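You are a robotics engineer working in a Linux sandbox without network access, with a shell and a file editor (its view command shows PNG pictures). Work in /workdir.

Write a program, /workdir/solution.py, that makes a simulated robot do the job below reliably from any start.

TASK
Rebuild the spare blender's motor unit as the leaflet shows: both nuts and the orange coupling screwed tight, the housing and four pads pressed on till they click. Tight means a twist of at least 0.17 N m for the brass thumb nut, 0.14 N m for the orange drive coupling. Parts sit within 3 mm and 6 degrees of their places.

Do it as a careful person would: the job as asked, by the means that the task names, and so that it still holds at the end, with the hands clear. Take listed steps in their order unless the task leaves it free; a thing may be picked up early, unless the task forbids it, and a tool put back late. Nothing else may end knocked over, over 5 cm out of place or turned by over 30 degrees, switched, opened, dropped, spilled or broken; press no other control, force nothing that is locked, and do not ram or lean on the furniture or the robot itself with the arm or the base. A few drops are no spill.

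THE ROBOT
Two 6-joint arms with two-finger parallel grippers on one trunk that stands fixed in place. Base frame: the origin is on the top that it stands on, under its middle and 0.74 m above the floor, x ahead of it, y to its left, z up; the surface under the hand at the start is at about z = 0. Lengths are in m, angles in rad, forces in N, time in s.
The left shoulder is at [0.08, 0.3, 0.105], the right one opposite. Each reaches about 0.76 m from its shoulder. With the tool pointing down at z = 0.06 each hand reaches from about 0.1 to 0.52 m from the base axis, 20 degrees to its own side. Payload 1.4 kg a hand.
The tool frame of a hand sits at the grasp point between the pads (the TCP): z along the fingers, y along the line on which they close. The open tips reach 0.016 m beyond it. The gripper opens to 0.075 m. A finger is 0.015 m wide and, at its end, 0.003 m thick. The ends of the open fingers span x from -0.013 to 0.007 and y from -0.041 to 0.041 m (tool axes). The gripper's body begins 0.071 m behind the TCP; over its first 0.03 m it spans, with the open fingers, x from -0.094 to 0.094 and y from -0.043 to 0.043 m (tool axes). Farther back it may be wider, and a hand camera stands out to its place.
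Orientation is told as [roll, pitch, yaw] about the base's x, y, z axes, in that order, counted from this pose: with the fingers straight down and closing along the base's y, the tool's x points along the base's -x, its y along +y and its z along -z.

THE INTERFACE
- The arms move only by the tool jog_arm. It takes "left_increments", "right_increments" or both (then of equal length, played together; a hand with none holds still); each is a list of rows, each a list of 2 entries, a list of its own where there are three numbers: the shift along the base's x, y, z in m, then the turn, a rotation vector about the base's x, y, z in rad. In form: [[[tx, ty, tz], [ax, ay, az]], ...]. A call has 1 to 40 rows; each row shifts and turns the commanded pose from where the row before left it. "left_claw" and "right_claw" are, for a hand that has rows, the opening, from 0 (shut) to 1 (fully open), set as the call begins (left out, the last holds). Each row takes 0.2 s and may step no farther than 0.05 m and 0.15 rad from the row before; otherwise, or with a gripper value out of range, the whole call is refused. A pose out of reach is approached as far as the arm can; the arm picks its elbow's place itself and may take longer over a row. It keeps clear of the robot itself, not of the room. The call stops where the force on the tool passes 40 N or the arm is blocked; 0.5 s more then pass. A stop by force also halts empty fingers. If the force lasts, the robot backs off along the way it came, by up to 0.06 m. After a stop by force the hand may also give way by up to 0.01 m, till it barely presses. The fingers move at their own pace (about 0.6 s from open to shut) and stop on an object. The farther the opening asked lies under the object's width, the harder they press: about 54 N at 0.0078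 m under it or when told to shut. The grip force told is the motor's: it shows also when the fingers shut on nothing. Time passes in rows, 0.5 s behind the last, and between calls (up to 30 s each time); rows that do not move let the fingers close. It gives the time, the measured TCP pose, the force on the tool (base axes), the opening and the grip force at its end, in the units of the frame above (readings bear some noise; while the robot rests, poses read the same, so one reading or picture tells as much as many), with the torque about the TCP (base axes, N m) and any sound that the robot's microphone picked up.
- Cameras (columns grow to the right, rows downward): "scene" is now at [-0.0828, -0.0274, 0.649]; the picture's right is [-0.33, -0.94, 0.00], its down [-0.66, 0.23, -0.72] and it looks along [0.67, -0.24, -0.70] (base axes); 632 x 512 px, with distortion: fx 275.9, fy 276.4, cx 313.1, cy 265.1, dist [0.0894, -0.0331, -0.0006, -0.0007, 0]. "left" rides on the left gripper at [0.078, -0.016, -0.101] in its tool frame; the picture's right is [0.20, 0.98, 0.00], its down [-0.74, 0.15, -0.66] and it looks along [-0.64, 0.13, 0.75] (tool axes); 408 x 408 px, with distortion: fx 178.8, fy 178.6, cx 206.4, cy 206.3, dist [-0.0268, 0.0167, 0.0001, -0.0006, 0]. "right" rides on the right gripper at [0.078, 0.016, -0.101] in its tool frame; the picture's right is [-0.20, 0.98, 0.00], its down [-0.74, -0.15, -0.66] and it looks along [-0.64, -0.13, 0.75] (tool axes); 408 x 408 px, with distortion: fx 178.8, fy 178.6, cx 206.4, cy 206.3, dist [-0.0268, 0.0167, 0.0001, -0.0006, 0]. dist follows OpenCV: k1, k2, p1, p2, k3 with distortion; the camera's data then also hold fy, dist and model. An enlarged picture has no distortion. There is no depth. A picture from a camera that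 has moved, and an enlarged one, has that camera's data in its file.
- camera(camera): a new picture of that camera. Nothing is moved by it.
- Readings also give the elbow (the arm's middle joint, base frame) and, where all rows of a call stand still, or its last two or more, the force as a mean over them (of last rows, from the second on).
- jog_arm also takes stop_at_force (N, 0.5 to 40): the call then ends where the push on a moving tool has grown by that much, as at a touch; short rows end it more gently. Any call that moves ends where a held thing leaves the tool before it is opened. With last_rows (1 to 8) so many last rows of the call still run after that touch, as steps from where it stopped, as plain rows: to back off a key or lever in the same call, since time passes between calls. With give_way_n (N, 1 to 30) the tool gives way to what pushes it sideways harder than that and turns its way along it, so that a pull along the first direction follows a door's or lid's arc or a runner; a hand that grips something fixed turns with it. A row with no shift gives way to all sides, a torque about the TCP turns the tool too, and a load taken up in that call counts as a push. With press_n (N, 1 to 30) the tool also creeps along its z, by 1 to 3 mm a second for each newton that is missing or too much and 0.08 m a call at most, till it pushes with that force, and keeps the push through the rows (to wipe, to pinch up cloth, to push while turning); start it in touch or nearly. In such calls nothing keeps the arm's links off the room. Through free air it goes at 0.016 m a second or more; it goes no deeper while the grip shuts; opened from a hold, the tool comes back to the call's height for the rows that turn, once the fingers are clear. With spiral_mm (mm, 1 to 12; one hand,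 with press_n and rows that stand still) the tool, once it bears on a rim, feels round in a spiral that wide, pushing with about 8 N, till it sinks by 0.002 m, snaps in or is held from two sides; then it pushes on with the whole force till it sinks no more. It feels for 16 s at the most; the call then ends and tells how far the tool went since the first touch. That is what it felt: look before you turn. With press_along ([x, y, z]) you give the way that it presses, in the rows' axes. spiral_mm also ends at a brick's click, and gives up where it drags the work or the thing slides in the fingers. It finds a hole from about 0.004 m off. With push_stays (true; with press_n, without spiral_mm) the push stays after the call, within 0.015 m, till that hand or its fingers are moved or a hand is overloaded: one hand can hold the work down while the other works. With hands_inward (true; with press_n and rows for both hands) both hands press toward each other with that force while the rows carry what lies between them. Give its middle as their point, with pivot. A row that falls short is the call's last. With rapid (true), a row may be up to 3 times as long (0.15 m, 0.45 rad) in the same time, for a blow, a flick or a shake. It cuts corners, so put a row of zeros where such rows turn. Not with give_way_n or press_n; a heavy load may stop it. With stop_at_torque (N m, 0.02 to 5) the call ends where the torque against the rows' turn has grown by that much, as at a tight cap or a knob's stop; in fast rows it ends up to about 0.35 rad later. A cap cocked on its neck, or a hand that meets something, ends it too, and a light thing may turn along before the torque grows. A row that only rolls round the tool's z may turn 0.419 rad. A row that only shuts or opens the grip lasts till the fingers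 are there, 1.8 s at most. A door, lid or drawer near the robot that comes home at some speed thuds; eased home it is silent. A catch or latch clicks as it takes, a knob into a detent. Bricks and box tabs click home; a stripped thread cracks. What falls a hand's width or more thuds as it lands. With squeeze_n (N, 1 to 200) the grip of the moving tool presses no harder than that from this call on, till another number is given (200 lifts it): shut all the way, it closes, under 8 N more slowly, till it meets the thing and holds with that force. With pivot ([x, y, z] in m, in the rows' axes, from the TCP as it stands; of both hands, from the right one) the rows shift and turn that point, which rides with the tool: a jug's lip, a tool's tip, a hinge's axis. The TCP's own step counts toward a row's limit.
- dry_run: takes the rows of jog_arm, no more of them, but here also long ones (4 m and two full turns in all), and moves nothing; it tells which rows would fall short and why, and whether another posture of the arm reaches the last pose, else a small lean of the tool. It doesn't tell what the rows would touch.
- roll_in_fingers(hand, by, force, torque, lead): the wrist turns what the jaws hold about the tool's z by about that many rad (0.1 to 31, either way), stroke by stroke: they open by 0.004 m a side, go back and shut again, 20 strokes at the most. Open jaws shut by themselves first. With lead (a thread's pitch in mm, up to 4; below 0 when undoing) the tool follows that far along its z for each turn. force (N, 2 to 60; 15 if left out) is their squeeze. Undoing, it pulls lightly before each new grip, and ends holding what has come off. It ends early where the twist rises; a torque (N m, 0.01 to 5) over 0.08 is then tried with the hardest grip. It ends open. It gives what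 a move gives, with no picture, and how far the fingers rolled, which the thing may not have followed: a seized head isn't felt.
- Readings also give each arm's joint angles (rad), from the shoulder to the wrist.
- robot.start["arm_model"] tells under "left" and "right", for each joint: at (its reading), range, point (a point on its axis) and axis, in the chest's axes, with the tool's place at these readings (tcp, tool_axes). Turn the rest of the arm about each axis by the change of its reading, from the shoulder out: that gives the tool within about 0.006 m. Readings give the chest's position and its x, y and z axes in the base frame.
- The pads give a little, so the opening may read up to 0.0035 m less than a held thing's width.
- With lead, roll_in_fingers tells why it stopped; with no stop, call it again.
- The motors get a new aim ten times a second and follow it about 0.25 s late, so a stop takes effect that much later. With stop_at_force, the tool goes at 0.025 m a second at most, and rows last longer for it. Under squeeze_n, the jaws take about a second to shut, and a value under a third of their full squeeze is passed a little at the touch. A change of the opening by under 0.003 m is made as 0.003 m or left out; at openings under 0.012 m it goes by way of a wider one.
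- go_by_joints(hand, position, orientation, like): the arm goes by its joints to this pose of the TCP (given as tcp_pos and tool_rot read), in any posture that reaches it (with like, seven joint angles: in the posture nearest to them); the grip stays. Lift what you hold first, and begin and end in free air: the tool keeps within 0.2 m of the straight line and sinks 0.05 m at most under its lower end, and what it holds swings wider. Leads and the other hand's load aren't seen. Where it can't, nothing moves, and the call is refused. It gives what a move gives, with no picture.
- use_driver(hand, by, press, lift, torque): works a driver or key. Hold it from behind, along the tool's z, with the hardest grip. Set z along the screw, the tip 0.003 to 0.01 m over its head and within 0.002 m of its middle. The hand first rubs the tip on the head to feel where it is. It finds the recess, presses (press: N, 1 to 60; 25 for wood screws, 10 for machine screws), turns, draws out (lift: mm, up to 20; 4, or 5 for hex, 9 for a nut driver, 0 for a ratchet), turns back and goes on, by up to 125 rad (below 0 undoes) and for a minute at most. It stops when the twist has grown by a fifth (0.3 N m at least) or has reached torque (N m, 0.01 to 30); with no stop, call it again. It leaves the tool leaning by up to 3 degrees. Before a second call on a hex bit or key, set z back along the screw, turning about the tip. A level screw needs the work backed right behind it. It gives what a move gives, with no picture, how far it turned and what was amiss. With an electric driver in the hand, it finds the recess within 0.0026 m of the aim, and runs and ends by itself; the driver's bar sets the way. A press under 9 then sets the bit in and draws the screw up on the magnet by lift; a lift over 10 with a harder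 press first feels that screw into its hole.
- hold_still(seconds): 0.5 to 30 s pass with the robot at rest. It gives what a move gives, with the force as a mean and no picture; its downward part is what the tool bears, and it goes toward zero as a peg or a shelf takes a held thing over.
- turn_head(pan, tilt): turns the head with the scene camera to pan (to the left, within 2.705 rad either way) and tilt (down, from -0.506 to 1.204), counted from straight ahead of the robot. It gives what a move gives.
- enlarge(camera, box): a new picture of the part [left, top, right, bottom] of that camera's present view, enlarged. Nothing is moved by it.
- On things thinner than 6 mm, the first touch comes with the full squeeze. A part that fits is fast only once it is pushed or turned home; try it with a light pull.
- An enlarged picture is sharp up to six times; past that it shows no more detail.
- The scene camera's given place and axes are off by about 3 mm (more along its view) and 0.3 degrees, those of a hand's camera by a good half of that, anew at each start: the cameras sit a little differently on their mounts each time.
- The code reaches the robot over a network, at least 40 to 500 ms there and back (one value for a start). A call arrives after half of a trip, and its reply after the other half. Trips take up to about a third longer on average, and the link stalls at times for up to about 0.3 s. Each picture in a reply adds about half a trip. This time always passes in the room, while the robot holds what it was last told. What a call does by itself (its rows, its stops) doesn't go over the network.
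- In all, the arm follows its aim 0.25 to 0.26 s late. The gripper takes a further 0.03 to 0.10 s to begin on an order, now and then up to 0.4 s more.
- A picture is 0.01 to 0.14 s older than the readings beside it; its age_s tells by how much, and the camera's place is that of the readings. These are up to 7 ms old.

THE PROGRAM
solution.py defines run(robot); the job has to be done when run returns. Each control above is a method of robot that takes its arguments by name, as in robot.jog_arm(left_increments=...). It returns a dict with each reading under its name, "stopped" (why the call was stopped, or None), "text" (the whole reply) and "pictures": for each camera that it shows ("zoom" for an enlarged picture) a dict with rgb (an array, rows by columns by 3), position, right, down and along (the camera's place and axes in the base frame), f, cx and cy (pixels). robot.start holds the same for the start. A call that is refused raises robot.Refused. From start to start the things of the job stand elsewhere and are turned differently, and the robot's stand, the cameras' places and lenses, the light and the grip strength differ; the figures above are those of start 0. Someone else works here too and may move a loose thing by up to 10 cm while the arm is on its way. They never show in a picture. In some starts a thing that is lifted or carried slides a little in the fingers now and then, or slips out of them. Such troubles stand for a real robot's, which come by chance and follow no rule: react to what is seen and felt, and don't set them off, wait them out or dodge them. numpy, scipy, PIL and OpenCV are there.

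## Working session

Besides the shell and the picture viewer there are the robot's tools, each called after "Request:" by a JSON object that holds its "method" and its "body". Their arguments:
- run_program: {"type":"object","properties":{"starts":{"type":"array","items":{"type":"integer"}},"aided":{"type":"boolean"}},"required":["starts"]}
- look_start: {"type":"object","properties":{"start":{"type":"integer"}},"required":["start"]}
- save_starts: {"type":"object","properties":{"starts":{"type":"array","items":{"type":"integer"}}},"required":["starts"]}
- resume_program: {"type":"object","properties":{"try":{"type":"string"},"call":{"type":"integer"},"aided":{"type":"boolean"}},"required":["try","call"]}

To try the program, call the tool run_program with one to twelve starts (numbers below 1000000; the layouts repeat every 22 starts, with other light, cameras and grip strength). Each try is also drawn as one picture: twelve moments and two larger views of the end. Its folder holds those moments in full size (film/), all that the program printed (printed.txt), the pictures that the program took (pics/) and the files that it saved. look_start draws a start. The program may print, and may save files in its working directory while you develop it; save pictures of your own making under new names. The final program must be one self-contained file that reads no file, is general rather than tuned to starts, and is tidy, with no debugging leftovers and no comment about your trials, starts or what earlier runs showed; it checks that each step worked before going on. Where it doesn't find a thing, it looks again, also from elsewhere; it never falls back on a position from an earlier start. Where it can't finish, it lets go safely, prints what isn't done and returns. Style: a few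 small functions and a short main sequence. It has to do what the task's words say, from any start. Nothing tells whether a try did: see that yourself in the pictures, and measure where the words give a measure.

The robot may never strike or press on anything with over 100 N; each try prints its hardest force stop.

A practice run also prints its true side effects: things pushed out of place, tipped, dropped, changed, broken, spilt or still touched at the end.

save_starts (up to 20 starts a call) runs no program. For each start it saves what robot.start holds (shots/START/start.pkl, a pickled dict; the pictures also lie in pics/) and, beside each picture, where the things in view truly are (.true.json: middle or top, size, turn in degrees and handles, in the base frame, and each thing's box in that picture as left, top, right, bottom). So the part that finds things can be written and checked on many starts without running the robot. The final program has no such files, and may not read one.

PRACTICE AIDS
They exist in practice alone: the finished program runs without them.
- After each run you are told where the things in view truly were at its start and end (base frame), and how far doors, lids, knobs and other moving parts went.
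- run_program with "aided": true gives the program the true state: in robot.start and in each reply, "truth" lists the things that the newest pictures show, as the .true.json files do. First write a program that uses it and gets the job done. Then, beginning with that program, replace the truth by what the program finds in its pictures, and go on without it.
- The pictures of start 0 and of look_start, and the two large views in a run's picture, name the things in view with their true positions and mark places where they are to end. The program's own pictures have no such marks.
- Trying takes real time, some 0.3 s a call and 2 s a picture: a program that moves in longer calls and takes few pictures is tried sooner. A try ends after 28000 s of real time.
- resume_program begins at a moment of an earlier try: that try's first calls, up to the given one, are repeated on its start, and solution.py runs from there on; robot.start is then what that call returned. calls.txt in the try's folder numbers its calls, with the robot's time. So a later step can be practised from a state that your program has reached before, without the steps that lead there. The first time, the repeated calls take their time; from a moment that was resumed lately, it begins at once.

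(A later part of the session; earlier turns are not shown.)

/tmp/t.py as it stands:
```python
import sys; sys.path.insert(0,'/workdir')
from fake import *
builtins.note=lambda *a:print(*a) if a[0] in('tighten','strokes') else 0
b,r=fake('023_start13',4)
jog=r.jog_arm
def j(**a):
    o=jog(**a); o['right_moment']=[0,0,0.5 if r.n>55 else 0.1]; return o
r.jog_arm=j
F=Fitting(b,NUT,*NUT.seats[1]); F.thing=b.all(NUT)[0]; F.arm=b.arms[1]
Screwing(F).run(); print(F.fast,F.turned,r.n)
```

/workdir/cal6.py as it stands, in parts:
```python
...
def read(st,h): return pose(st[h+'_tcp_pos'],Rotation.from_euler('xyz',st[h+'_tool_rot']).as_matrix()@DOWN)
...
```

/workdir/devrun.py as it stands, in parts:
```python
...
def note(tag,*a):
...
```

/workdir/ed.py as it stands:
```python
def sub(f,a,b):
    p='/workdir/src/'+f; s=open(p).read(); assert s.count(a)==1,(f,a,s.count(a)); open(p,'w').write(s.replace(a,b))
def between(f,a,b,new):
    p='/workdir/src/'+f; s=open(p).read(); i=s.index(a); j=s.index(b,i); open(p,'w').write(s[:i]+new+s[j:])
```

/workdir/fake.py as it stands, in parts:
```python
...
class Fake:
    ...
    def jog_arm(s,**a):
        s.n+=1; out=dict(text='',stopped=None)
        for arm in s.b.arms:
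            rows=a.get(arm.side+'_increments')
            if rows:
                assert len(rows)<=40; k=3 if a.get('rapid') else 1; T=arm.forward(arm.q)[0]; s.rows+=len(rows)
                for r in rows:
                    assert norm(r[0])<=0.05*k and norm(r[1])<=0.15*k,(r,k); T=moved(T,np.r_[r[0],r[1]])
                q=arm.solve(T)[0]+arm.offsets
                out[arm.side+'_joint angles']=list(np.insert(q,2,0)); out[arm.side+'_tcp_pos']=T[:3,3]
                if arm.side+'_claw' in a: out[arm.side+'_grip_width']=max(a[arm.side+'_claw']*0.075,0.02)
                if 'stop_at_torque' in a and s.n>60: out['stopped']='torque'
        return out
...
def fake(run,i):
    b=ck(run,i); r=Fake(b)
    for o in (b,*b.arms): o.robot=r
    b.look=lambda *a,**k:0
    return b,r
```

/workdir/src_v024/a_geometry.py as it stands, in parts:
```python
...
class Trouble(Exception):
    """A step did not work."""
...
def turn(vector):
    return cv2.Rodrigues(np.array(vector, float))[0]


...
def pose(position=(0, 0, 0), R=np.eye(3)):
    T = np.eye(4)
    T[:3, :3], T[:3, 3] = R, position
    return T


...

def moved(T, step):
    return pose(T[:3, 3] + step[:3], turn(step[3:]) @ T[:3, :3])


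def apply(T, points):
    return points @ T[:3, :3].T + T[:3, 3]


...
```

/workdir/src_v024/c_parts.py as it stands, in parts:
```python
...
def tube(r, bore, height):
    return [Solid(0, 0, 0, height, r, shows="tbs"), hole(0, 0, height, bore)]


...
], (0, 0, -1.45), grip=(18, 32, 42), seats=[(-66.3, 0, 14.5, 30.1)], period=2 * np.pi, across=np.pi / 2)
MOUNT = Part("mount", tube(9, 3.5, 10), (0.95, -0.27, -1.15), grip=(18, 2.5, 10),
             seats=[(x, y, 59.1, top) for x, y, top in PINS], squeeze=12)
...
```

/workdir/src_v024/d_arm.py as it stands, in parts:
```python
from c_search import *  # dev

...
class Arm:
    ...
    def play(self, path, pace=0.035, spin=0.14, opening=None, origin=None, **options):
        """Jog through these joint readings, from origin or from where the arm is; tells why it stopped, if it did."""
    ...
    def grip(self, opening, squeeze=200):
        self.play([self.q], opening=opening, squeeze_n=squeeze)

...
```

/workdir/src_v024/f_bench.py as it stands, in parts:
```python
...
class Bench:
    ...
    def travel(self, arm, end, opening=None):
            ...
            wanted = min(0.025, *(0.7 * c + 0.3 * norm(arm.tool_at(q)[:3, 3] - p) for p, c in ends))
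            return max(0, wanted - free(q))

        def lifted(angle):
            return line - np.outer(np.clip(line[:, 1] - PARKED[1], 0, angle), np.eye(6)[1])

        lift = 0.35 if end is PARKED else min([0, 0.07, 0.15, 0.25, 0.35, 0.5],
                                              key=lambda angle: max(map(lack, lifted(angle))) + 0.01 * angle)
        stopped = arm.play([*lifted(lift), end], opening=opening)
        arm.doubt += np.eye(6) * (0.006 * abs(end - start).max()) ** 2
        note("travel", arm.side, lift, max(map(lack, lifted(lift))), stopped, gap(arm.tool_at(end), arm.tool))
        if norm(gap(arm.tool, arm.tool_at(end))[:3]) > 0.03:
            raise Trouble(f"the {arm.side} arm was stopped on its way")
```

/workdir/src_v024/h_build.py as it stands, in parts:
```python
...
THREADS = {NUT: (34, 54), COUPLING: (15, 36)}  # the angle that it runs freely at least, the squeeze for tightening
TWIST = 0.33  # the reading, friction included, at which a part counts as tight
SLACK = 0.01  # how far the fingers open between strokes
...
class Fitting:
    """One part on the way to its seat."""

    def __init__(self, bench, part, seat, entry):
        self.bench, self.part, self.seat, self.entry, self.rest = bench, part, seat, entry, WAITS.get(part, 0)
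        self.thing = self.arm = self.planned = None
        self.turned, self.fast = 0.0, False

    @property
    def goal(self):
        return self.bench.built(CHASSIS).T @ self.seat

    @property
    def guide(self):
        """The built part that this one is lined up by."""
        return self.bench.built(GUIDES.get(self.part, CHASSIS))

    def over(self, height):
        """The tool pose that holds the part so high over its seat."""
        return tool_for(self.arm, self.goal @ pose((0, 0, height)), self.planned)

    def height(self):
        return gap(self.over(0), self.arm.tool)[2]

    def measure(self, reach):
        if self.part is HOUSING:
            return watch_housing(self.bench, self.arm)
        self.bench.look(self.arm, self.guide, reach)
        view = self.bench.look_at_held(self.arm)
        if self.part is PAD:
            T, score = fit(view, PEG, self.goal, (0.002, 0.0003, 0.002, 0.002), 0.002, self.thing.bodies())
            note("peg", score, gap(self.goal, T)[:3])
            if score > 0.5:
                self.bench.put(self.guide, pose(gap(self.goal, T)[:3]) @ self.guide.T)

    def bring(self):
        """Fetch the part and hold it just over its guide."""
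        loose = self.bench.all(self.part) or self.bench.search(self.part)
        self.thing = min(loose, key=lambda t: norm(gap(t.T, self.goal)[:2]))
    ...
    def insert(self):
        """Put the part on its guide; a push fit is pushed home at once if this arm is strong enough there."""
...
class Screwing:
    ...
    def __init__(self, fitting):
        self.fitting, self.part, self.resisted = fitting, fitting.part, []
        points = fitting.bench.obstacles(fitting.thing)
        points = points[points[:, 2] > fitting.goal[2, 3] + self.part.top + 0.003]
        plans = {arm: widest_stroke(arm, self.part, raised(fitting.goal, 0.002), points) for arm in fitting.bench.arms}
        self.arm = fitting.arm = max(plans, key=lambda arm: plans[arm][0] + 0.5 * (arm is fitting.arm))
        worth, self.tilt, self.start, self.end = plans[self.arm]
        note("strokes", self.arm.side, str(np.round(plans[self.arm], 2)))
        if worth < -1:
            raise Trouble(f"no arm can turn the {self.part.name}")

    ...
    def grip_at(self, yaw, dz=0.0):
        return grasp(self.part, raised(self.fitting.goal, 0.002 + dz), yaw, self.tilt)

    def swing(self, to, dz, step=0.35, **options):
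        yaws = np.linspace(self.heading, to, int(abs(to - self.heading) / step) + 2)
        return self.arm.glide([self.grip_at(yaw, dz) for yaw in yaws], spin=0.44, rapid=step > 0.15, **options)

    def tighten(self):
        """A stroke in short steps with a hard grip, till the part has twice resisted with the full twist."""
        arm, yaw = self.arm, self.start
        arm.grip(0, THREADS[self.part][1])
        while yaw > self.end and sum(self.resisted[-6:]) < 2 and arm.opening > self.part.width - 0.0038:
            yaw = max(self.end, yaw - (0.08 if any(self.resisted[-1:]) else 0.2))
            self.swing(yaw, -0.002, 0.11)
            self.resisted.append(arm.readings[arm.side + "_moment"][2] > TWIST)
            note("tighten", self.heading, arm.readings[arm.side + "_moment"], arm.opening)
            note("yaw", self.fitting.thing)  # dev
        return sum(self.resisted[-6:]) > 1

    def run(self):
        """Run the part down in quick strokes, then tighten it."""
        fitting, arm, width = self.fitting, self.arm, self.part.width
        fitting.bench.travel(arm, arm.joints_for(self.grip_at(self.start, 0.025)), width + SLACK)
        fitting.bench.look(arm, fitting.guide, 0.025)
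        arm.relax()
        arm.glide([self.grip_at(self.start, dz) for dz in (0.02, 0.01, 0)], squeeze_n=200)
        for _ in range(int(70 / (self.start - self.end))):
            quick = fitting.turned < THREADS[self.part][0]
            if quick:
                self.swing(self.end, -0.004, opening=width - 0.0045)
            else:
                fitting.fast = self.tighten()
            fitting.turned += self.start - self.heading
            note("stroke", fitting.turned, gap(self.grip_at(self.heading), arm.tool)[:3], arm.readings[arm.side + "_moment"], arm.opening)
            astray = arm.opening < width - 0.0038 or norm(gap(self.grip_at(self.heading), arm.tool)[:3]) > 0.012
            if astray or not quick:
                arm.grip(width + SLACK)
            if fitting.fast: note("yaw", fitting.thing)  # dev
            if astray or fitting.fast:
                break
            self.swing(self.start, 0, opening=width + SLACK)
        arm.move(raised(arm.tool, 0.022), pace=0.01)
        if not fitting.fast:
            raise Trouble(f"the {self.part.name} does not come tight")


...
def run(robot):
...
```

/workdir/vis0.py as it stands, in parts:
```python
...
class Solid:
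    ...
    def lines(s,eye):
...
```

```bash
cd /workdir && cat > /tmp/e2.py <<'E'
import sys; sys.path.insert(0,'/workdir')
from ed import *
sub('c_parts.py','tube(9, 3.5, 10)','tube(8.87, 3.44, 10)')
sub('h_build.py','TWIST = 0.33  # the reading, friction included, at which a part counts as tight','TWIST = 0.25  # more than the joints\' friction and a running thread show')
between('h_build.py','    def tighten(self):','    def run(self):','''    @property
    def tight(self):
        """Whether the last few steps, and not just one of them, met a twist well beyond TWIST."""
        return np.clip(self.excess[-6:], 0, 0.3).sum() > 0.42

    @property
    def astray(self):
        """Whether the fingers have come off the part."""
        off = norm(gap(self.grip_at(self.heading), self.arm.tool)[:3])
        return off > 0.012 or self.arm.opening < self.part.width - 0.0038

    def tighten(self):
        """A stroke in short steps with a hard grip, reading the twist after each."""
        arm, yaw = self.arm, self.start
        arm.grip(0, THREADS[self.part][1])
        while yaw > self.end and not self.tight and not self.astray:
            yaw = max(self.end, yaw - (0.08 if self.excess[-1] > 0.08 else 0.2))
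            self.swing(yaw, -0.002, 0.11)
            self.excess.append(arm.readings[arm.side + "_moment"][2] - TWIST)
            note("tighten", self.heading, arm.readings[arm.side + "_moment"], arm.opening)
            note("yaw", self.fitting.thing)  # dev

''')
sub('h_build.py','self.fitting, self.part, self.resisted = fitting, fitting.part, []','self.fitting, self.part, self.excess = fitting, fitting.part, [0.0]')
sub('h_build.py','                fitting.fast = self.tighten()\n','                self.tighten()\n')
between('h_build.py','            astray = arm.opening <','            if astray or not quick','            astray, fitting.fast = self.astray, self.tight\n')
sub('f_bench.py','''        stopped = arm.play([*lifted(lift), end], opening=opening)
''','''        arm.play([*lifted(lift), end], opening=opening)
''')
sub('f_bench.py','max(map(lack, lifted(lift))), stopped, gap','max(map(lack, lifted(lift))), gap')
E
python /tmp/e2.py; cat > build.py <<'E'
"""Put src/ together as solution.py, without the development lines."""
import glob,re,ast,sys
out=['''"""Rebuilds the blender's motor unit: finds the parts by their edges, and fits them one by one as the leaflet shows."""\n''']
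for f in sorted(glob.glob('/workdir/src/[a-z]_*.py'),key=lambda f:f.replace('c_search','c_q')):
    out.append(''.join(l for l in open(f) if not l.rstrip().endswith('# dev') and not re.match(r'\s*note\(',l)))
s=''.join(out)
s=re.sub(r'\n{4,}','\n\n\n',s); s=re.sub(r'\n\n\n(    +def )',r'\n\n\1',s)
open(sys.argv[1] if len(sys.argv)>1 else '/workdir/solution.py','w').write(s)
t=ast.parse(s); assert 'note(' not in s
names=[n.id for n in ast.walk(t) if isinstance(n,ast.Name) and isinstance(n.ctx,ast.Load)]+[n.attr for n in ast.walk(t) if isinstance(n,ast.Attribute) and isinstance(n.ctx,ast.Load)]
for n in ast.walk(t):
    if isinstance(n,(ast.FunctionDef,ast.ClassDef)):
        if n.name not in names and not n.name.startswith('__') and n.name!='run': print('unused',n.name)
    if isinstance(n,ast.FunctionDef):
        used={x.id for x in ast.walk(n) if isinstance(x,ast.Name) and isinstance(x.ctx,ast.Load)}
        for x in ast.walk(n):
            if isinstance(x,ast.Name) and isinstance(x.ctx,ast.Store) and x.id not in used and x.id!='_': print('unused local',n.name,x.id)
            if isinstance(x,ast.arg) and x.arg not in used and x.arg not in('self','_'): print('unused arg',n.name,x.arg)
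for n in t.body:
    if isinstance(n,ast.Assign):
        for x in ast.walk(n.targets[0]):
            if isinstance(x,ast.Name) and x.id not in names: print('unused global',x.id)
print(len(s.split('\n')),'lines; longest',max(map(len,s.split('\n'))))
E
python build.py /tmp/final.py && sed -n '/^class Screwing/,$p' /tmp/final.py
```

```text
unused moved
unused arg edges eye
1359 lines; longest 119
class Screwing:
    """One arm turning a part down its thread, stroke by stroke."""

    def __init__(self, fitting):
        self.fitting, self.part, self.excess = fitting, fitting.part, [0.0]
        points = fitting.bench.obstacles(fitting.thing)
        points = points[points[:, 2] > fitting.goal[2, 3] + self.part.top + 0.003]
        plans = {arm: widest_stroke(arm, self.part, raised(fitting.goal, 0.002), points) for arm in fitting.bench.arms}
        self.arm = fitting.arm = max(plans, key=lambda arm: plans[arm][0] + 0.5 * (arm is fitting.arm))
        worth, self.tilt, self.start, self.end = plans[self.arm]
        if worth < -1:
            raise Trouble(f"no arm can turn the {self.part.name}")

    @property
    def heading(self):
        middle = (self.start + self.end) / 2
        return middle + wrap(yaw_of(self.arm.tool @ pose(R=DOWN)) - middle)

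    def grip_at(self, yaw, dz=0.0):
        return grasp(self.part, raised(self.fitting.goal, 0.002 + dz), yaw, self.tilt)

    def swing(self, to, dz, step=0.35, **options):
        yaws = np.linspace(self.heading, to, int(abs(to - self.heading) / step) + 2)
        return self.arm.glide([self.grip_at(yaw, dz) for yaw in yaws], spin=0.44, rapid=step > 0.15, **options)

    @property
    def tight(self):
        """Whether the last few steps, and not just one of them, met a twist well beyond TWIST."""
        return np.clip(self.excess[-6:], 0, 0.3).sum() > 0.42

    @property
    def astray(self):
        """Whether the fingers have come off the part."""
        off = norm(gap(self.grip_at(self.heading), self.arm.tool)[:3])
        return off > 0.012 or self.arm.opening < self.part.width - 0.0038

    def tighten(self):
        """A stroke in short steps with a hard grip, reading the twist after each."""
        arm, yaw = self.arm, self.start
        arm.grip(0, THREADS[self.part][1])
        while yaw > self.end and not self.tight and not self.astray:
            yaw = max(self.end, yaw - (0.08 if self.excess[-1] > 0.08 else 0.2))
            self.swing(yaw, -0.002, 0.11)
            self.excess.append(arm.readings[arm.side + "_moment"][2] - TWIST)

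    def run(self):
        """Run the part down in quick strokes, then tighten it."""
        fitting, arm, width = self.fitting, self.arm, self.part.width
        fitting.bench.travel(arm, arm.joints_for(self.grip_at(self.start, 0.025)), width + SLACK)
        fitting.bench.look(arm, fitting.guide, 0.025)
        arm.relax()
        arm.glide([self.grip_at(self.start, dz) for dz in (0.02, 0.01, 0)], squeeze_n=200)
        for _ in range(int(70 / (self.start - self.end))):
            quick = fitting.turned < THREADS[self.part][0]
            if quick:
                self.swing(self.end, -0.004, opening=width - 0.0045)
            else:
                self.tighten()
            fitting.turned += self.start - self.heading
            astray, fitting.fast = self.astray, self.tight
            if astray or not quick:
                arm.grip(width + SLACK)
            if astray or fitting.fast:
                break
            self.swing(self.start, 0, opening=width + SLACK)
        arm.move(raised(arm.tool, 0.022), pace=0.01)
        if not fitting.fast:
            raise Trouble(f"the {self.part.name} does not come tight")


# ---------------------------------------------------------------- the job

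def free_hands(bench):
    """Put back what the hands hold."""
    for arm in bench.arms:
        if arm.held:
            spot, tool = arm.taken_at
            arm.hold = inv(tool) @ spot
            arm.move(raised(arm.tool, 0.02), pace=0.01)
            set_down(bench, arm, spot, tool)


def build_in(fitting):
    """Do what is still to be done for this part, and check it."""
    if not (fitting.thing and fitting.thing.seated):
        fitting.insert()
    if fitting.part in THREADS and not fitting.fast:
        Screwing(fitting).run()
    if fitting.part not in PUSHES:
        fitting.check()
    elif not fitting.arm.clicked:
        fitting.press_home()


def persist(bench, fitting, tries=4):
    """Build a part in; after any trouble, look the bench over afresh and try again."""
    for failures in range(tries):
        try:
            if failures or not bench.things:
                free_hands(bench)
                bench.survey()
            if not bench.calibrated:
                bench.calibrate()
            return build_in(fitting)
        except Trouble as trouble:
            if failures == tries - 1:
                raise


def run(robot):
    bench = Bench(robot)
    todo = [Fitting(bench, part, *seat) for part in PARTS[1:] for seat in part.seats]
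    try:
        while todo:
            persist(bench, todo[0])
            todo.pop(0)
    except Trouble as trouble:
        print(f"Stopped because {trouble}. Not done: {', '.join(f.part.name for f in todo)}.")
    with contextlib.suppress(Trouble):
        free_hands(bench)
    with contextlib.suppress(Trouble):
        bench.park()
```

```bash
cd /workdir && cat > /tmp/e3.py <<'E'
import sys; sys.path.insert(0,'/workdir')
from ed import *
between('a_geometry.py','def moved(T','def apply(','')
sub('h_build.py','''            if failures == tries - 1:
                raise
''','''            if failures == tries - 1:
                raise
            print(f"Looking again, as {trouble}.")
''')
sub('h_build.py','''            raise Trouble(f"the {self.part.name} does not come tight")
''','''            raise Trouble(f"the {self.part.name} does not come tight")
        print(f"The {self.part.name} is tight at a reading of {max(self.excess[-6:]) + TWIST:.2f} N m.")
''')
s=open('/workdir/fake.py').read().replace('T=moved(T,np.r_[r[0],r[1]])','T=pose(T[:3,3]+r[0],turn(r[1])@T[:3,:3])'); open('/workdir/fake.py','w').write(s)
E
python /tmp/e3.py; python build.py && OMP_NUM_THREADS=1 python /tmp/t.py | tail -4 && python -c "import solution" && cp solution.py final_v025.py && cp -r src src_v025
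```

```text
unused arg edges eye
1357 lines; longest 119
tighten 0.3631541003044656 [0, 0, 0.5] 0.02
tighten 0.28299679588421056 [0, 0, 0.5] 0.02
The nut is tight at a reading of 0.50 N m.
True 38.507628503677665 59
```

Request:
{"method": "run_program", "body": {"starts": [100,101,102,103,104,105,106,109,110,112]}}

```text
start 100: the program ran to its end; ended at 1082 s after 730 calls; force stops 0; side effects: none; picture: runs/025_start100/film.png
truly, at the start (base frame, m): blender chassis middle [0.364, -0.207, 0.044], turned -88.0 degrees; speed switch block middle [0.347, 0.029, 0.029], turned -89.0 degrees; yellow capacitor middle [0.349, 0.109, 0.029], turned -89.0 degrees; red rubber mount middle [0.263, 0.177, 0.013], turned -89.0 degrees; red rubber mount middle [0.264, 0.117, 0.013], turned -89.0 degrees; red rubber mount middle [0.266, 0.057, 0.013], turned -89.0 degrees; red rubber mount middle [0.267, -0.003, 0.013], turned -89.0 degrees; blender motor middle [0.451, 0.051, 0.072], turned -89.0 degrees; blue cooling fan middle [0.452, 0.191, 0.018], turned -89.0 degrees; cream seat ring middle [0.326, -0.429, 0.014], turned -92.0 degrees; green washer middle [0.404, -0.593, 0.018], turned -92.0 degrees; brass thumb nut middle [0.347, 0.219, 0.015], turned -89.0 degrees; brass thumb nut middle [0.348, 0.164, 0.015], turned -89.0 degrees; cream housing middle [0.455, -0.445, 0.067], turned -92.0 degrees; grey jug pad middle [0.268, -0.382, 0.016], turned -92.0 degrees; grey jug pad middle [0.265, -0.442, 0.016], turned -92.0 degrees
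truly, at the end (base frame, m): blender chassis middle [0.364, -0.207, 0.044], turned -88.0 degrees; speed switch block middle [0.294, -0.21, 0.035], turned -88.0 degrees; yellow capacitor middle [0.417, -0.205, 0.035], turned -128.0 degrees; blender motor middle [0.364, -0.207, 0.082], turned -89.0 degrees; blue cooling fan middle [0.364, -0.207, 0.101], turned -143.0 degrees; cream seat ring middle [0.365, -0.206, 0.124], turned -48.0 degrees; brass thumb nut middle [0.344, -0.253, 0.079], turned 175.0 degrees; brass thumb nut middle [0.385, -0.16, 0.079], turned 147.0 degrees; cream housing middle [0.364, -0.207, 0.073], turned -88.0 degrees; grey jug pad middle [0.407, -0.161, 0.126], turned -49.0 degrees; grey jug pad middle [0.322, -0.252, 0.126], turned -46.0 degrees; grey jug pad middle [0.41, -0.249, 0.126], turned -39.0 degrees; grey jug pad middle [0.319, -0.164, 0.126], turned -9.0 degrees; orange drive coupling middle [0.364, -0.207, 0.145], turned -32.0 degrees; small teal t-shirt middle [0.372, 0.349, 0.04], its own corners (two of the hem, then the upper outer ends) [[0.363, 0.414, 0.005], [0.372, 0.356, 0.005], [0.263, 0.313, 0.005], [0.444, 0.402, 0.005]], the middle of its top edge [0.347, 0.303, 0.012], 16% lying open; washing basket middle [0.355, 0.355, 0.045], turned 180.0 degrees
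The nut is tight at a reading of 0.59 N m.
The nut is tight at a reading of 0.55 N m.
The coupling is tight at a reading of 0.44 N m.

start 101: the program ran to its end; ended at 1505 s after 776 calls; force stops 0; side effects: none; picture: runs/025_start101/film.png
truly, at the start (base frame, m): blender chassis middle [0.376, -0.218, 0.044], turned -116.0 degrees; speed switch block middle [0.345, 0.05, 0.029], turned -90.0 degrees; yellow capacitor middle [0.35, 0.13, 0.029], turned -90.0 degrees; red rubber mount middle [0.265, 0.2, 0.013], turned -90.0 degrees; red rubber mount middle [0.265, 0.14, 0.013], turned -90.0 degrees; red rubber mount middle [0.265, 0.08, 0.013], turned -90.0 degrees; red rubber mount middle [0.265, 0.02, 0.013], turned -90.0 degrees; blender motor middle [0.45, 0.07, 0.072], turned -90.0 degrees; blue cooling fan middle [0.455, 0.21, 0.018], turned -90.0 degrees; cream seat ring middle [0.306, -0.439, 0.014], turned -86.0 degrees; green washer middle [0.401, -0.594, 0.018], turned -86.0 degrees; brass thumb nut middle [0.35, 0.24, 0.015], turned -90.0 degrees; brass thumb nut middle [0.35, 0.185, 0.015], turned -90.0 degrees; cream housing middle [0.436, -0.441, 0.067], turned -86.0 degrees; grey jug pad middle [0.243, -0.398, 0.016], turned -86.0 degrees; grey jug pad middle [0.247, -0.458, 0.016], turned -86.0 degrees
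truly, at the end (base frame, m): blender chassis middle [0.375, -0.217, 0.044], turned -116.0 degrees; speed switch block middle [0.312, -0.187, 0.035], turned -116.0 degrees; yellow capacitor middle [0.422, -0.241, 0.035], turned 168.0 degrees; blender motor middle [0.374, -0.218, 0.082], turned -116.0 degrees; blue cooling fan middle [0.375, -0.218, 0.101], turned 142.0 degrees; cream seat ring middle [0.375, -0.218, 0.124], turned -42.0 degrees; brass thumb nut middle [0.335, -0.249, 0.079], turned -161.0 degrees; brass thumb nut middle [0.416, -0.186, 0.079], turned 127.0 degrees; cream housing middle [0.375, -0.217, 0.073], turned -116.0 degrees; grey jug pad middle [0.434, -0.198, 0.126], turned 1.0 degrees; grey jug pad middle [0.317, -0.237, 0.126], turned -34.0 degrees; grey jug pad middle [0.395, -0.276, 0.126], turned -31.0 degrees; grey jug pad middle [0.356, -0.159, 0.126], turned -5.0 degrees; orange drive coupling middle [0.374, -0.218, 0.145], turned -28.0 degrees; small teal t-shirt middle [0.373, 0.35, 0.039], its own corners (two of the hem, then the upper outer ends) [[0.363, 0.414, 0.005], [0.372, 0.357, 0.005], [0.263, 0.313, 0.005], [0.444, 0.402, 0.005]], the middle of its top edge [0.347, 0.303, 0.012], 16% lying open; washing basket middle [0.355, 0.355, 0.045], turned 180.0 degrees
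Looking again, as the fingers did not close on the switch.
The nut is tight at a reading of 0.51 N m.
The nut is tight at a reading of 0.50 N m.
The coupling is tight at a reading of 0.51 N m.

start 102: the program ran to its end; ended at 1500 s after 787 calls; force stops 0; side effects: none; picture: runs/025_start102/film.png
truly, at the start (base frame, m): blender chassis middle [0.372, -0.221, 0.044], turned -95.0 degrees; speed switch block middle [0.357, 0.046, 0.029], turned -90.0 degrees; yellow capacitor middle [0.361, 0.126, 0.029], turned -90.0 degrees; red rubber mount middle [0.276, 0.195, 0.013], turned -90.0 degrees; red rubber mount middle [0.276, 0.135, 0.013], turned -90.0 degrees; red rubber mount middle [0.277, 0.075, 0.013], turned -90.0 degrees; red rubber mount middle [0.277, 0.015, 0.013], turned -90.0 degrees; blender motor middle [0.462, 0.067, 0.072], turned -90.0 degrees; blue cooling fan middle [0.466, 0.207, 0.018], turned -90.0 degrees; cream seat ring middle [0.309, -0.419, 0.014], turned -92.0 degrees; green washer middle [0.389, -0.581, 0.018], turned -92.0 degrees; brass thumb nut middle [0.361, 0.236, 0.015], turned -90.0 degrees; brass thumb nut middle [0.361, 0.181, 0.015], turned -90.0 degrees; cream housing middle [0.438, -0.433, 0.067], turned -92.0 degrees; grey jug pad middle [0.25, -0.372, 0.016], turned -92.0 degrees; grey jug pad middle [0.248, -0.432, 0.016], turned -92.0 degrees
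truly, at the end (base frame, m): blender chassis middle [0.371, -0.222, 0.044], turned -95.0 degrees; speed switch block middle [0.301, -0.216, 0.035], turned -95.0 degrees; yellow capacitor middle [0.423, -0.226, 0.035], turned -134.0 degrees; blender motor middle [0.371, -0.222, 0.082], turned -96.0 degrees; blue cooling fan middle [0.371, -0.223, 0.101], turned 142.0 degrees; cream seat ring middle [0.371, -0.222, 0.124], turned -51.0 degrees; brass thumb nut middle [0.345, -0.265, 0.079], turned 149.0 degrees; brass thumb nut middle [0.398, -0.178, 0.079], turned 140.0 degrees; cream housing middle [0.371, -0.222, 0.073], turned -95.0 degrees; grey jug pad middle [0.419, -0.182, 0.126], turned -4.0 degrees; grey jug pad middle [0.324, -0.261, 0.126], turned -48.0 degrees; grey jug pad middle [0.411, -0.269, 0.126], turned -40.0 degrees; grey jug pad middle [0.332, -0.174, 0.126], turned -6.0 degrees; orange drive coupling middle [0.371, -0.222, 0.145], turned -34.0 degrees
Looking again, as the nut is not where it was.
The nut is tight at a reading of 0.62 N m.
The nut is tight at a reading of 0.48 N m.
The coupling is tight at a reading of 0.53 N m.

start 103: the program ran to its end; ended at 1568 s after 875 calls; force stops 0; side effects: none; picture: runs/025_start103/film.png
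truly, at the start (base frame, m): blender chassis middle [0.325, 0.072, 0.044], turned -62.0 degrees; speed switch block middle [0.307, 0.293, 0.029], turned -90.0 degrees; yellow capacitor middle [0.312, 0.373, 0.029], turned -90.0 degrees; red rubber mount middle [0.227, 0.383, 0.013], turned -90.0 degrees; red rubber mount middle [0.226, 0.323, 0.013], turned -90.0 degrees; red rubber mount middle [0.226, 0.263, 0.013], turned -90.0 degrees; blender motor middle [0.411, 0.312, 0.072], turned -90.0 degrees; blue cooling fan middle [0.417, 0.452, 0.018], turned -90.0 degrees; cream seat ring middle [0.269, -0.187, 0.014], turned -88.0 degrees; green washer middle [0.358, -0.344, 0.018], turned -88.0 degrees; brass thumb nut middle [0.312, 0.483, 0.015], turned -90.0 degrees; brass thumb nut middle [0.312, 0.428, 0.015], turned -90.0 degrees; cream housing middle [0.399, -0.193, 0.067], turned -88.0 degrees; grey jug pad middle [0.207, -0.143, 0.016], turned -88.0 degrees; grey jug pad middle [0.209, -0.203, 0.016], turned -88.0 degrees; grey jug pad middle [0.211, -0.263, 0.016], turned -88.0 degrees
truly, at the end (base frame, m): blender chassis middle [0.325, 0.072, 0.044], turned -62.0 degrees; speed switch block middle [0.263, 0.038, 0.035], turned -61.0 degrees; yellow capacitor middle [0.372, 0.097, 0.035], turned -139.0 degrees; blender motor middle [0.325, 0.072, 0.082], turned -62.0 degrees; blue cooling fan middle [0.326, 0.072, 0.101], turned -152.0 degrees; cream seat ring middle [0.327, 0.072, 0.124], turned -63.0 degrees; brass thumb nut middle [0.327, 0.021, 0.079], turned 95.0 degrees; brass thumb nut middle [0.324, 0.123, 0.079], turned -162.0 degrees; cream housing middle [0.325, 0.072, 0.073], turned -62.0 degrees; grey jug pad middle [0.344, 0.131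, 0.126], turned -47.0 degrees; grey jug pad middle [0.307, 0.012, 0.126], turned -36.0 degrees; grey jug pad middle [0.385, 0.054, 0.126], turned 57.0 degrees; grey jug pad middle [0.266, 0.09, 0.126], turned 77.0 degrees; orange drive coupling middle [0.325, 0.072, 0.145], turned -29.0 degrees
The nut is tight at a reading of 0.59 N m.
The nut is tight at a reading of 0.47 N m.
The coupling is tight at a reading of 0.54 N m.
Looking again, as the pad is not in the fingers as it was.

start 104: the program ran to its end; ended at 848 s after 552 calls; force stops 0; side effects: none; picture: runs/025_start104/film.png
truly, at the start (base frame, m): blender chassis middle [0.383, -0.186, 0.044], turned -97.0 degrees; speed switch block middle [0.354, 0.045, 0.029], turned -90.0 degrees; yellow capacitor middle [0.358, 0.125, 0.029], turned -90.0 degrees; red rubber mount middle [0.273, 0.195, 0.013], turned -90.0 degrees; red rubber mount middle [0.273, 0.135, 0.013], turned -90.0 degrees; red rubber mount middle [0.274, 0.075, 0.013], turned -90.0 degrees; red rubber mount middle [0.274, 0.015, 0.013], turned -90.0 degrees; blender motor middle [0.459, 0.066, 0.072], turned -90.0 degrees; blue cooling fan middle [0.463, 0.206, 0.018], turned -90.0 degrees; cream seat ring middle [0.324, -0.418, 0.014], turned -89.0 degrees; green washer middle [0.412, -0.576, 0.018], turned -89.0 degrees; brass thumb nut middle [0.358, 0.235, 0.015], turned -90.0 degrees; brass thumb nut middle [0.358, 0.18, 0.015], turned -90.0 degrees; cream housing middle [0.454, -0.425, 0.067], turned -89.0 degrees; grey jug pad middle [0.263, -0.374, 0.016], turned -89.0 degrees; grey jug pad middle [0.264, -0.434, 0.016], turned -89.0 degrees
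truly, at the end (base frame, m): blender chassis middle [0.384, -0.185, 0.044], turned -97.0 degrees; speed switch block middle [0.314, -0.176, 0.035], turned -97.0 degrees; yellow capacitor middle [0.436, -0.192, 0.035], turned 175.0 degrees; blender motor middle [0.383, -0.186, 0.082], turned -97.0 degrees; blue cooling fan middle [0.463, 0.206, 0.018], turned -90.0 degrees; cream seat ring middle [0.324, -0.418, 0.014], turned -89.0 degrees; green washer middle [0.412, -0.576, 0.018], turned -89.0 degrees; brass thumb nut middle [0.319, 0.269, 0.011], turned 149.0 degrees; brass thumb nut middle [0.411, -0.142, 0.079], turned 118.0 degrees; cream housing middle [0.454, -0.425, 0.067], turned -89.0 degrees; grey jug pad middle [0.263, -0.374, 0.016], turned -89.0 degrees; grey jug pad middle [0.264, -0.434, 0.016], turned -89.0 degrees; grey jug pad middle [0.265, -0.494, 0.016], turned -89.0 degrees; grey jug pad middle [0.266, -0.554, 0.016], turned -89.0 degrees; orange drive coupling middle [0.331, -0.538, 0.017], turned -89.0 degrees
The nut is tight at a reading of 0.86 N m.
Looking again, as the nut slipped out of the fingers.
Looking again, as the nut is not where it was.
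Looking again, as the nut is not where it was.
Stopped because the nut is not where it was. Not done: nut, fan, housing, ring, washer, coupling, pad, pad, pad, pad.

start 105: the program ran to its end; ended at 1181 s after 768 calls; force stops 0; side effects: none; picture: runs/025_start105/film.png
truly, at the start (base frame, m): blender chassis middle [0.371, -0.188, 0.044], turned -79.0 degrees; speed switch block middle [0.347, 0.049, 0.029], turned -90.0 degrees; yellow capacitor middle [0.351, 0.129, 0.029], turned -90.0 degrees; red rubber mount middle [0.266, 0.199, 0.013], turned -90.0 degrees; red rubber mount middle [0.266, 0.139, 0.013], turned -90.0 degrees; red rubber mount middle [0.266, 0.079, 0.013], turned -90.0 degrees; red rubber mount middle [0.267, 0.019, 0.013], turned -90.0 degrees; blender motor middle [0.451, 0.069, 0.072], turned -90.0 degrees; blue cooling fan middle [0.456, 0.209, 0.018], turned -90.0 degrees; cream seat ring middle [0.309, -0.456, 0.014], turned -95.0 degrees; brass thumb nut middle [0.351, 0.239, 0.015], turned -90.0 degrees; brass thumb nut middle [0.351, 0.184, 0.015], turned -90.0 degrees; cream housing middle [0.437, -0.478, 0.067], turned -95.0 degrees; grey jug pad middle [0.253, -0.406, 0.016], turned -95.0 degrees; grey jug pad middle [0.247, -0.466, 0.016], turned -95.0 degrees; grey jug pad middle [0.242, -0.526, 0.016], turned -95.0 degrees
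truly, at the end (base frame, m): blender chassis middle [0.37, -0.188, 0.044], turned -80.0 degrees; speed switch block middle [0.301, -0.201, 0.035], turned -80.0 degrees; yellow capacitor middle [0.422, -0.179, 0.035], turned -169.0 degrees; blender motor middle [0.37, -0.189, 0.082], turned -81.0 degrees; blue cooling fan middle [0.371, -0.189, 0.101], turned 151.0 degrees; cream seat ring middle [0.371, -0.188, 0.124], turned -43.0 degrees; brass thumb nut middle [0.357, -0.237, 0.079], turned 165.0 degrees; brass thumb nut middle [0.384, -0.139, 0.079], turned 141.0 degrees; cream housing middle [0.37, -0.188, 0.073], turned -80.0 degrees; grey jug pad middle [0.406, -0.137, 0.126], turned -42.0 degrees; grey jug pad middle [0.335, -0.239, 0.126], turned -42.0 degrees; grey jug pad middle [0.421, -0.224, 0.126], turned -44.0 degrees; grey jug pad middle [0.319, -0.153, 0.126], turned -5.0 degrees; orange drive coupling middle [0.37, -0.189, 0.145], turned -70.0 degrees
Looking again, as the capacitor is not where it was.
The nut is tight at a reading of 0.49 N m.
The nut is tight at a reading of 0.53 N m.
The coupling is tight at a reading of 0.46 N m.

start 106: the program ran to its end; ended at 1184 s after 789 calls; force stops 0; side effects: none; picture: runs/025_start106/film.png
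truly, at the start (base frame, m): blender chassis middle [0.37, -0.212, 0.044], turned -110.0 degrees; speed switch block middle [0.345, 0.044, 0.029], turned -92.0 degrees; yellow capacitor middle [0.352, 0.123, 0.029], turned -92.0 degrees; red rubber mount middle [0.269, 0.196, 0.013], turned -92.0 degrees; red rubber mount middle [0.267, 0.136, 0.013], turned -92.0 degrees; red rubber mount middle [0.265, 0.076, 0.013], turned -92.0 degrees; red rubber mount middle [0.263, 0.016, 0.013], turned -92.0 degrees; blender motor middle [0.45, 0.06, 0.072], turned -92.0 degrees; blue cooling fan middle [0.459, 0.2, 0.018], turned -92.0 degrees; cream seat ring middle [0.331, -0.448, 0.014], turned -90.0 degrees; green washer middle [0.414, -0.608, 0.018], turned -90.0 degrees; brass thumb nut middle [0.355, 0.233, 0.015], turned -92.0 degrees; brass thumb nut middle [0.354, 0.178, 0.015], turned -92.0 degrees; cream housing middle [0.461, -0.459, 0.067], turned -90.0 degrees; grey jug pad middle [0.271, -0.402, 0.016], turned -90.0 degrees; grey jug pad middle [0.271, -0.462, 0.016], turned -90.0 degrees
truly, at the end (base frame, m): blender chassis middle [0.37, -0.212, 0.044], turned -110.0 degrees; speed switch block middle [0.304, -0.188, 0.035], turned -110.0 degrees; yellow capacitor middle [0.418, -0.23, 0.035], turned 168.0 degrees; blender motor middle [0.37, -0.213, 0.082], turned -110.0 degrees; blue cooling fan middle [0.369, -0.213, 0.101], turned 143.0 degrees; cream seat ring middle [0.369, -0.212, 0.124], turned -46.0 degrees; brass thumb nut middle [0.333, -0.248, 0.079], turned -166.0 degrees; brass thumb nut middle [0.406, -0.176, 0.079], turned 145.0 degrees; cream housing middle [0.37, -0.212, 0.073], turned -111.0 degrees; grey jug pad middle [0.427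, -0.186, 0.126], turned -47.0 degrees; grey jug pad middle [0.313, -0.238, 0.126], turned -39.0 degrees; grey jug pad middle [0.395, -0.269, 0.126], turned -38.0 degrees; grey jug pad middle [0.344, -0.155, 0.126], turned -6.0 degrees; orange drive coupling middle [0.37, -0.213, 0.145], turned -75.0 degrees; small teal t-shirt middle [0.372, 0.349, 0.04], its own corners (two of the hem, then the upper outer ends) [[0.363, 0.414, 0.005], [0.372, 0.356, 0.005], [0.263, 0.313, 0.005], [0.444, 0.402, 0.005]], the middle of its top edge [0.347, 0.303, 0.012], 16% lying open
The nut is tight at a reading of 0.51 N m.
The nut is tight at a reading of 0.52 N m.
The coupling is tight at a reading of 0.40 N m.

start 109: the program ran to its end; ended at 1225 s after 795 calls; force stops 0; side effects: none; picture: runs/025_start109/film.png
truly, at the start (base frame, m): blender chassis middle [0.334, 0.078, 0.044], turned -112.0 degrees; speed switch block middle [0.301, 0.294, 0.029], turned -89.0 degrees; yellow capacitor middle [0.303, 0.374, 0.029], turned -89.0 degrees; red rubber mount middle [0.217, 0.442, 0.013], turned -89.0 degrees; red rubber mount middle [0.218, 0.382, 0.013], turned -89.0 degrees; red rubber mount middle [0.219, 0.322, 0.013], turned -89.0 degrees; red rubber mount middle [0.221, 0.262, 0.013], turned -89.0 degrees; blender motor middle [0.406, 0.315, 0.072], turned -88.0 degrees; blue cooling fan middle [0.407, 0.456, 0.018], turned -89.0 degrees; cream seat ring middle [0.278, -0.191, 0.014], turned -92.0 degrees; green washer middle [0.357, -0.354, 0.018], turned -92.0 degrees; brass thumb nut middle [0.301, 0.484, 0.015], turned -89.0 degrees; brass thumb nut middle [0.302, 0.429, 0.015], turned -89.0 degrees; cream housing middle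 [0.407, -0.206, 0.067], turned -92.0 degrees; grey jug pad middle [0.22, -0.144, 0.016], turned -92.0 degrees; grey jug pad middle [0.217, -0.204, 0.016], turned -92.0 degrees
truly, at the end (base frame, m): blender chassis middle [0.334, 0.078, 0.044], turned -112.0 degrees; speed switch block middle [0.268, 0.104, 0.035], turned -112.0 degrees; yellow capacitor middle [0.382, 0.059, 0.035], turned -142.0 degrees; red rubber mount middle [0.331, 0.129, 0.063], turned -145.0 degrees; red rubber mount middle [0.336, 0.027, 0.063], turned 158.0 degrees; red rubber mount middle [0.296, 0.044, 0.063], turned 155.0 degrees; blender motor middle [0.334, 0.078, 0.082], turned -113.0 degrees; cream seat ring middle [0.334, 0.078, 0.124], turned -15.0 degrees; brass thumb nut middle [0.296, 0.044, 0.079], turned 118.0 degrees; brass thumb nut middle [0.372, 0.112, 0.079], turned -168.0 degrees; cream housing middle [0.334, 0.078, 0.073], turned -112.0 degrees; grey jug pad middle [0.391, 0.102, 0.126], turned -54.0 degrees; grey jug pad middle [0.277, 0.054, 0.126], turned -110.0 degrees; grey jug pad middle [0.358, 0.021, 0.126], turned -116.0 degrees; grey jug pad middle [0.31, 0.135, 0.126], turned -24.0 degrees; orange drive coupling middle [0.334, 0.078, 0.145], turned -38.0 degrees
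Looking again, as the mount is not where it was.
The nut is tight at a reading of 0.49 N m.
The nut is tight at a reading of 0.50 N m.
The coupling is tight at a reading of 0.62 N m.

start 110: the program ran to its end; ended at 1282 s after 849 calls; force stops 0; side effects: none; picture: runs/025_start110/film.png
truly, at the start (base frame, m): blender chassis middle [0.353, -0.216, 0.044], turned -78.0 degrees; speed switch block middle [0.366, 0.033, 0.029], turned -88.0 degrees; yellow capacitor middle [0.368, 0.113, 0.029], turned -88.0 degrees; red rubber mount middle [0.281, 0.18, 0.013], turned -88.0 degrees; red rubber mount middle [0.283, 0.12, 0.013], turned -88.0 degrees; red rubber mount middle [0.285, 0.06, 0.013], turned -88.0 degrees; red rubber mount middle [0.287, 0.0, 0.013], turned -88.0 degrees; blender motor middle [0.47, 0.056, 0.072], turned -88.0 degrees; blue cooling fan middle [0.471, 0.196, 0.018], turned -88.0 degrees; cream seat ring middle [0.312, -0.442, 0.014], turned -92.0 degrees; green washer middle [0.393, -0.604, 0.018], turned -92.0 degrees; brass thumb nut middle [0.365, 0.223, 0.015], turned -88.0 degrees; brass thumb nut middle [0.367, 0.168, 0.015], turned -88.0 degrees; cream housing middle [0.442, -0.455, 0.067], turned -92.0 degrees; grey jug pad middle [0.253, -0.395, 0.016], turned -92.0 degrees; grey jug pad middle [0.252, -0.455, 0.016], turned -92.0 degrees
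truly, at the end (base frame, m): blender chassis middle [0.353, -0.217, 0.044], turned -78.0 degrees; speed switch block middle [0.284, -0.232, 0.035], turned -78.0 degrees; yellow capacitor middle [0.405, -0.205, 0.035], turned -115.0 degrees; blender motor middle [0.353, -0.217, 0.082], turned -79.0 degrees; blue cooling fan middle [0.353, -0.218, 0.101], turned -146.0 degrees; cream seat ring middle [0.354, -0.218, 0.124], turned -45.0 degrees; brass thumb nut middle [0.341, -0.266, 0.079], turned 163.0 degrees; brass thumb nut middle [0.365, -0.167, 0.079], turned 146.0 degrees; cream housing middle [0.353, -0.217, 0.073], turned -78.0 degrees; grey jug pad middle [0.387, -0.164, 0.126], turned -43.0 degrees; grey jug pad middle [0.319, -0.269, 0.126], turned -45.0 degrees; grey jug pad middle [0.406, -0.25, 0.126], turned -35.0 degrees; grey jug pad middle [0.301, -0.183, 0.126], turned -10.0 degrees; orange drive coupling middle [0.353, -0.217, 0.145], turned -30.0 degrees
The nut is tight at a reading of 0.47 N m.
The nut is tight at a reading of 0.44 N m.
Looking again, as the housing is not where it was.
The coupling is tight at a reading of 0.53 N m.

start 112: the program ran to its end; ended at 1370 s after 890 calls; force stops 0; side effects: none; picture: runs/025_start112/film.png
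truly, at the start (base frame, m): blender chassis middle [0.348, 0.065, 0.044], turned -75.0 degrees; speed switch block middle [0.345, 0.25, 0.029], turned -90.0 degrees; yellow capacitor middle [0.35, 0.33, 0.029], turned -90.0 degrees; red rubber mount middle [0.265, 0.4, 0.013], turned -90.0 degrees; red rubber mount middle [0.265, 0.34, 0.013], turned -90.0 degrees; red rubber mount middle [0.265, 0.28, 0.013], turned -90.0 degrees; red rubber mount middle [0.265, 0.22, 0.013], turned -90.0 degrees; blender motor middle [0.45, 0.27, 0.072], turned -90.0 degrees; blue cooling fan middle [0.455, 0.41, 0.018], turned -90.0 degrees; cream seat ring middle [0.306, -0.249, 0.014], turned -87.0 degrees; green washer middle [0.4, -0.404, 0.018], turned -87.0 degrees; brass thumb nut middle [0.35, 0.44, 0.015], turned -90.0 degrees; brass thumb nut middle [0.35, 0.385, 0.015], turned -90.0 degrees; cream housing middle [0.437, -0.25, 0.067], turned -87.0 degrees; grey jug pad middle [0.244, -0.208, 0.016], turned -87.0 degrees; grey jug pad middle [0.247, -0.268, 0.016], turned -87.0 degrees
truly, at the end (base frame, m): blender chassis middle [0.348, 0.064, 0.044], turned -75.0 degrees; speed switch block middle [0.279, 0.045, 0.035], turned -74.0 degrees; yellow capacitor middle [0.398, 0.079, 0.035], turned -129.0 degrees; red rubber mount middle [0.315, 0.103, 0.063], turned -161.0 degrees; red rubber mount middle [0.381, 0.026, 0.063], turned -138.0 degrees; blender motor middle [0.347, 0.065, 0.082], turned -75.0 degrees; blue cooling fan middle [0.347, 0.066, 0.101], turned -129.0 degrees; cream seat ring middle [0.347, 0.065, 0.124], turned 4.0 degrees; brass thumb nut middle [0.338, 0.014, 0.079], turned 151.0 degrees; brass thumb nut middle [0.357, 0.115, 0.079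], turned -174.0 degrees; cream housing middle [0.348, 0.064, 0.073], turned -74.0 degrees; grey jug pad middle [0.378, 0.119, 0.126], turned 0.0 degrees; grey jug pad middle [0.317, 0.01, 0.126], turned -3.0 degrees; grey jug pad middle [0.4, 0.049, 0.127], turned -16.0 degrees; grey jug pad middle [0.254, -0.387, 0.016], turned -87.0 degrees; orange drive coupling middle [0.347, 0.065, 0.145], turned -14.0 degrees
The nut is tight at a reading of 0.48 N m.
The nut is tight at a reading of 0.46 N m.
The coupling is tight at a reading of 0.50 N m.
Looking again, as the pad did not click.
Looking again, as the pad did not click.
Looking again, as the pad did not click.
Stopped because the pad did not click. Not done: pad, pad.
```

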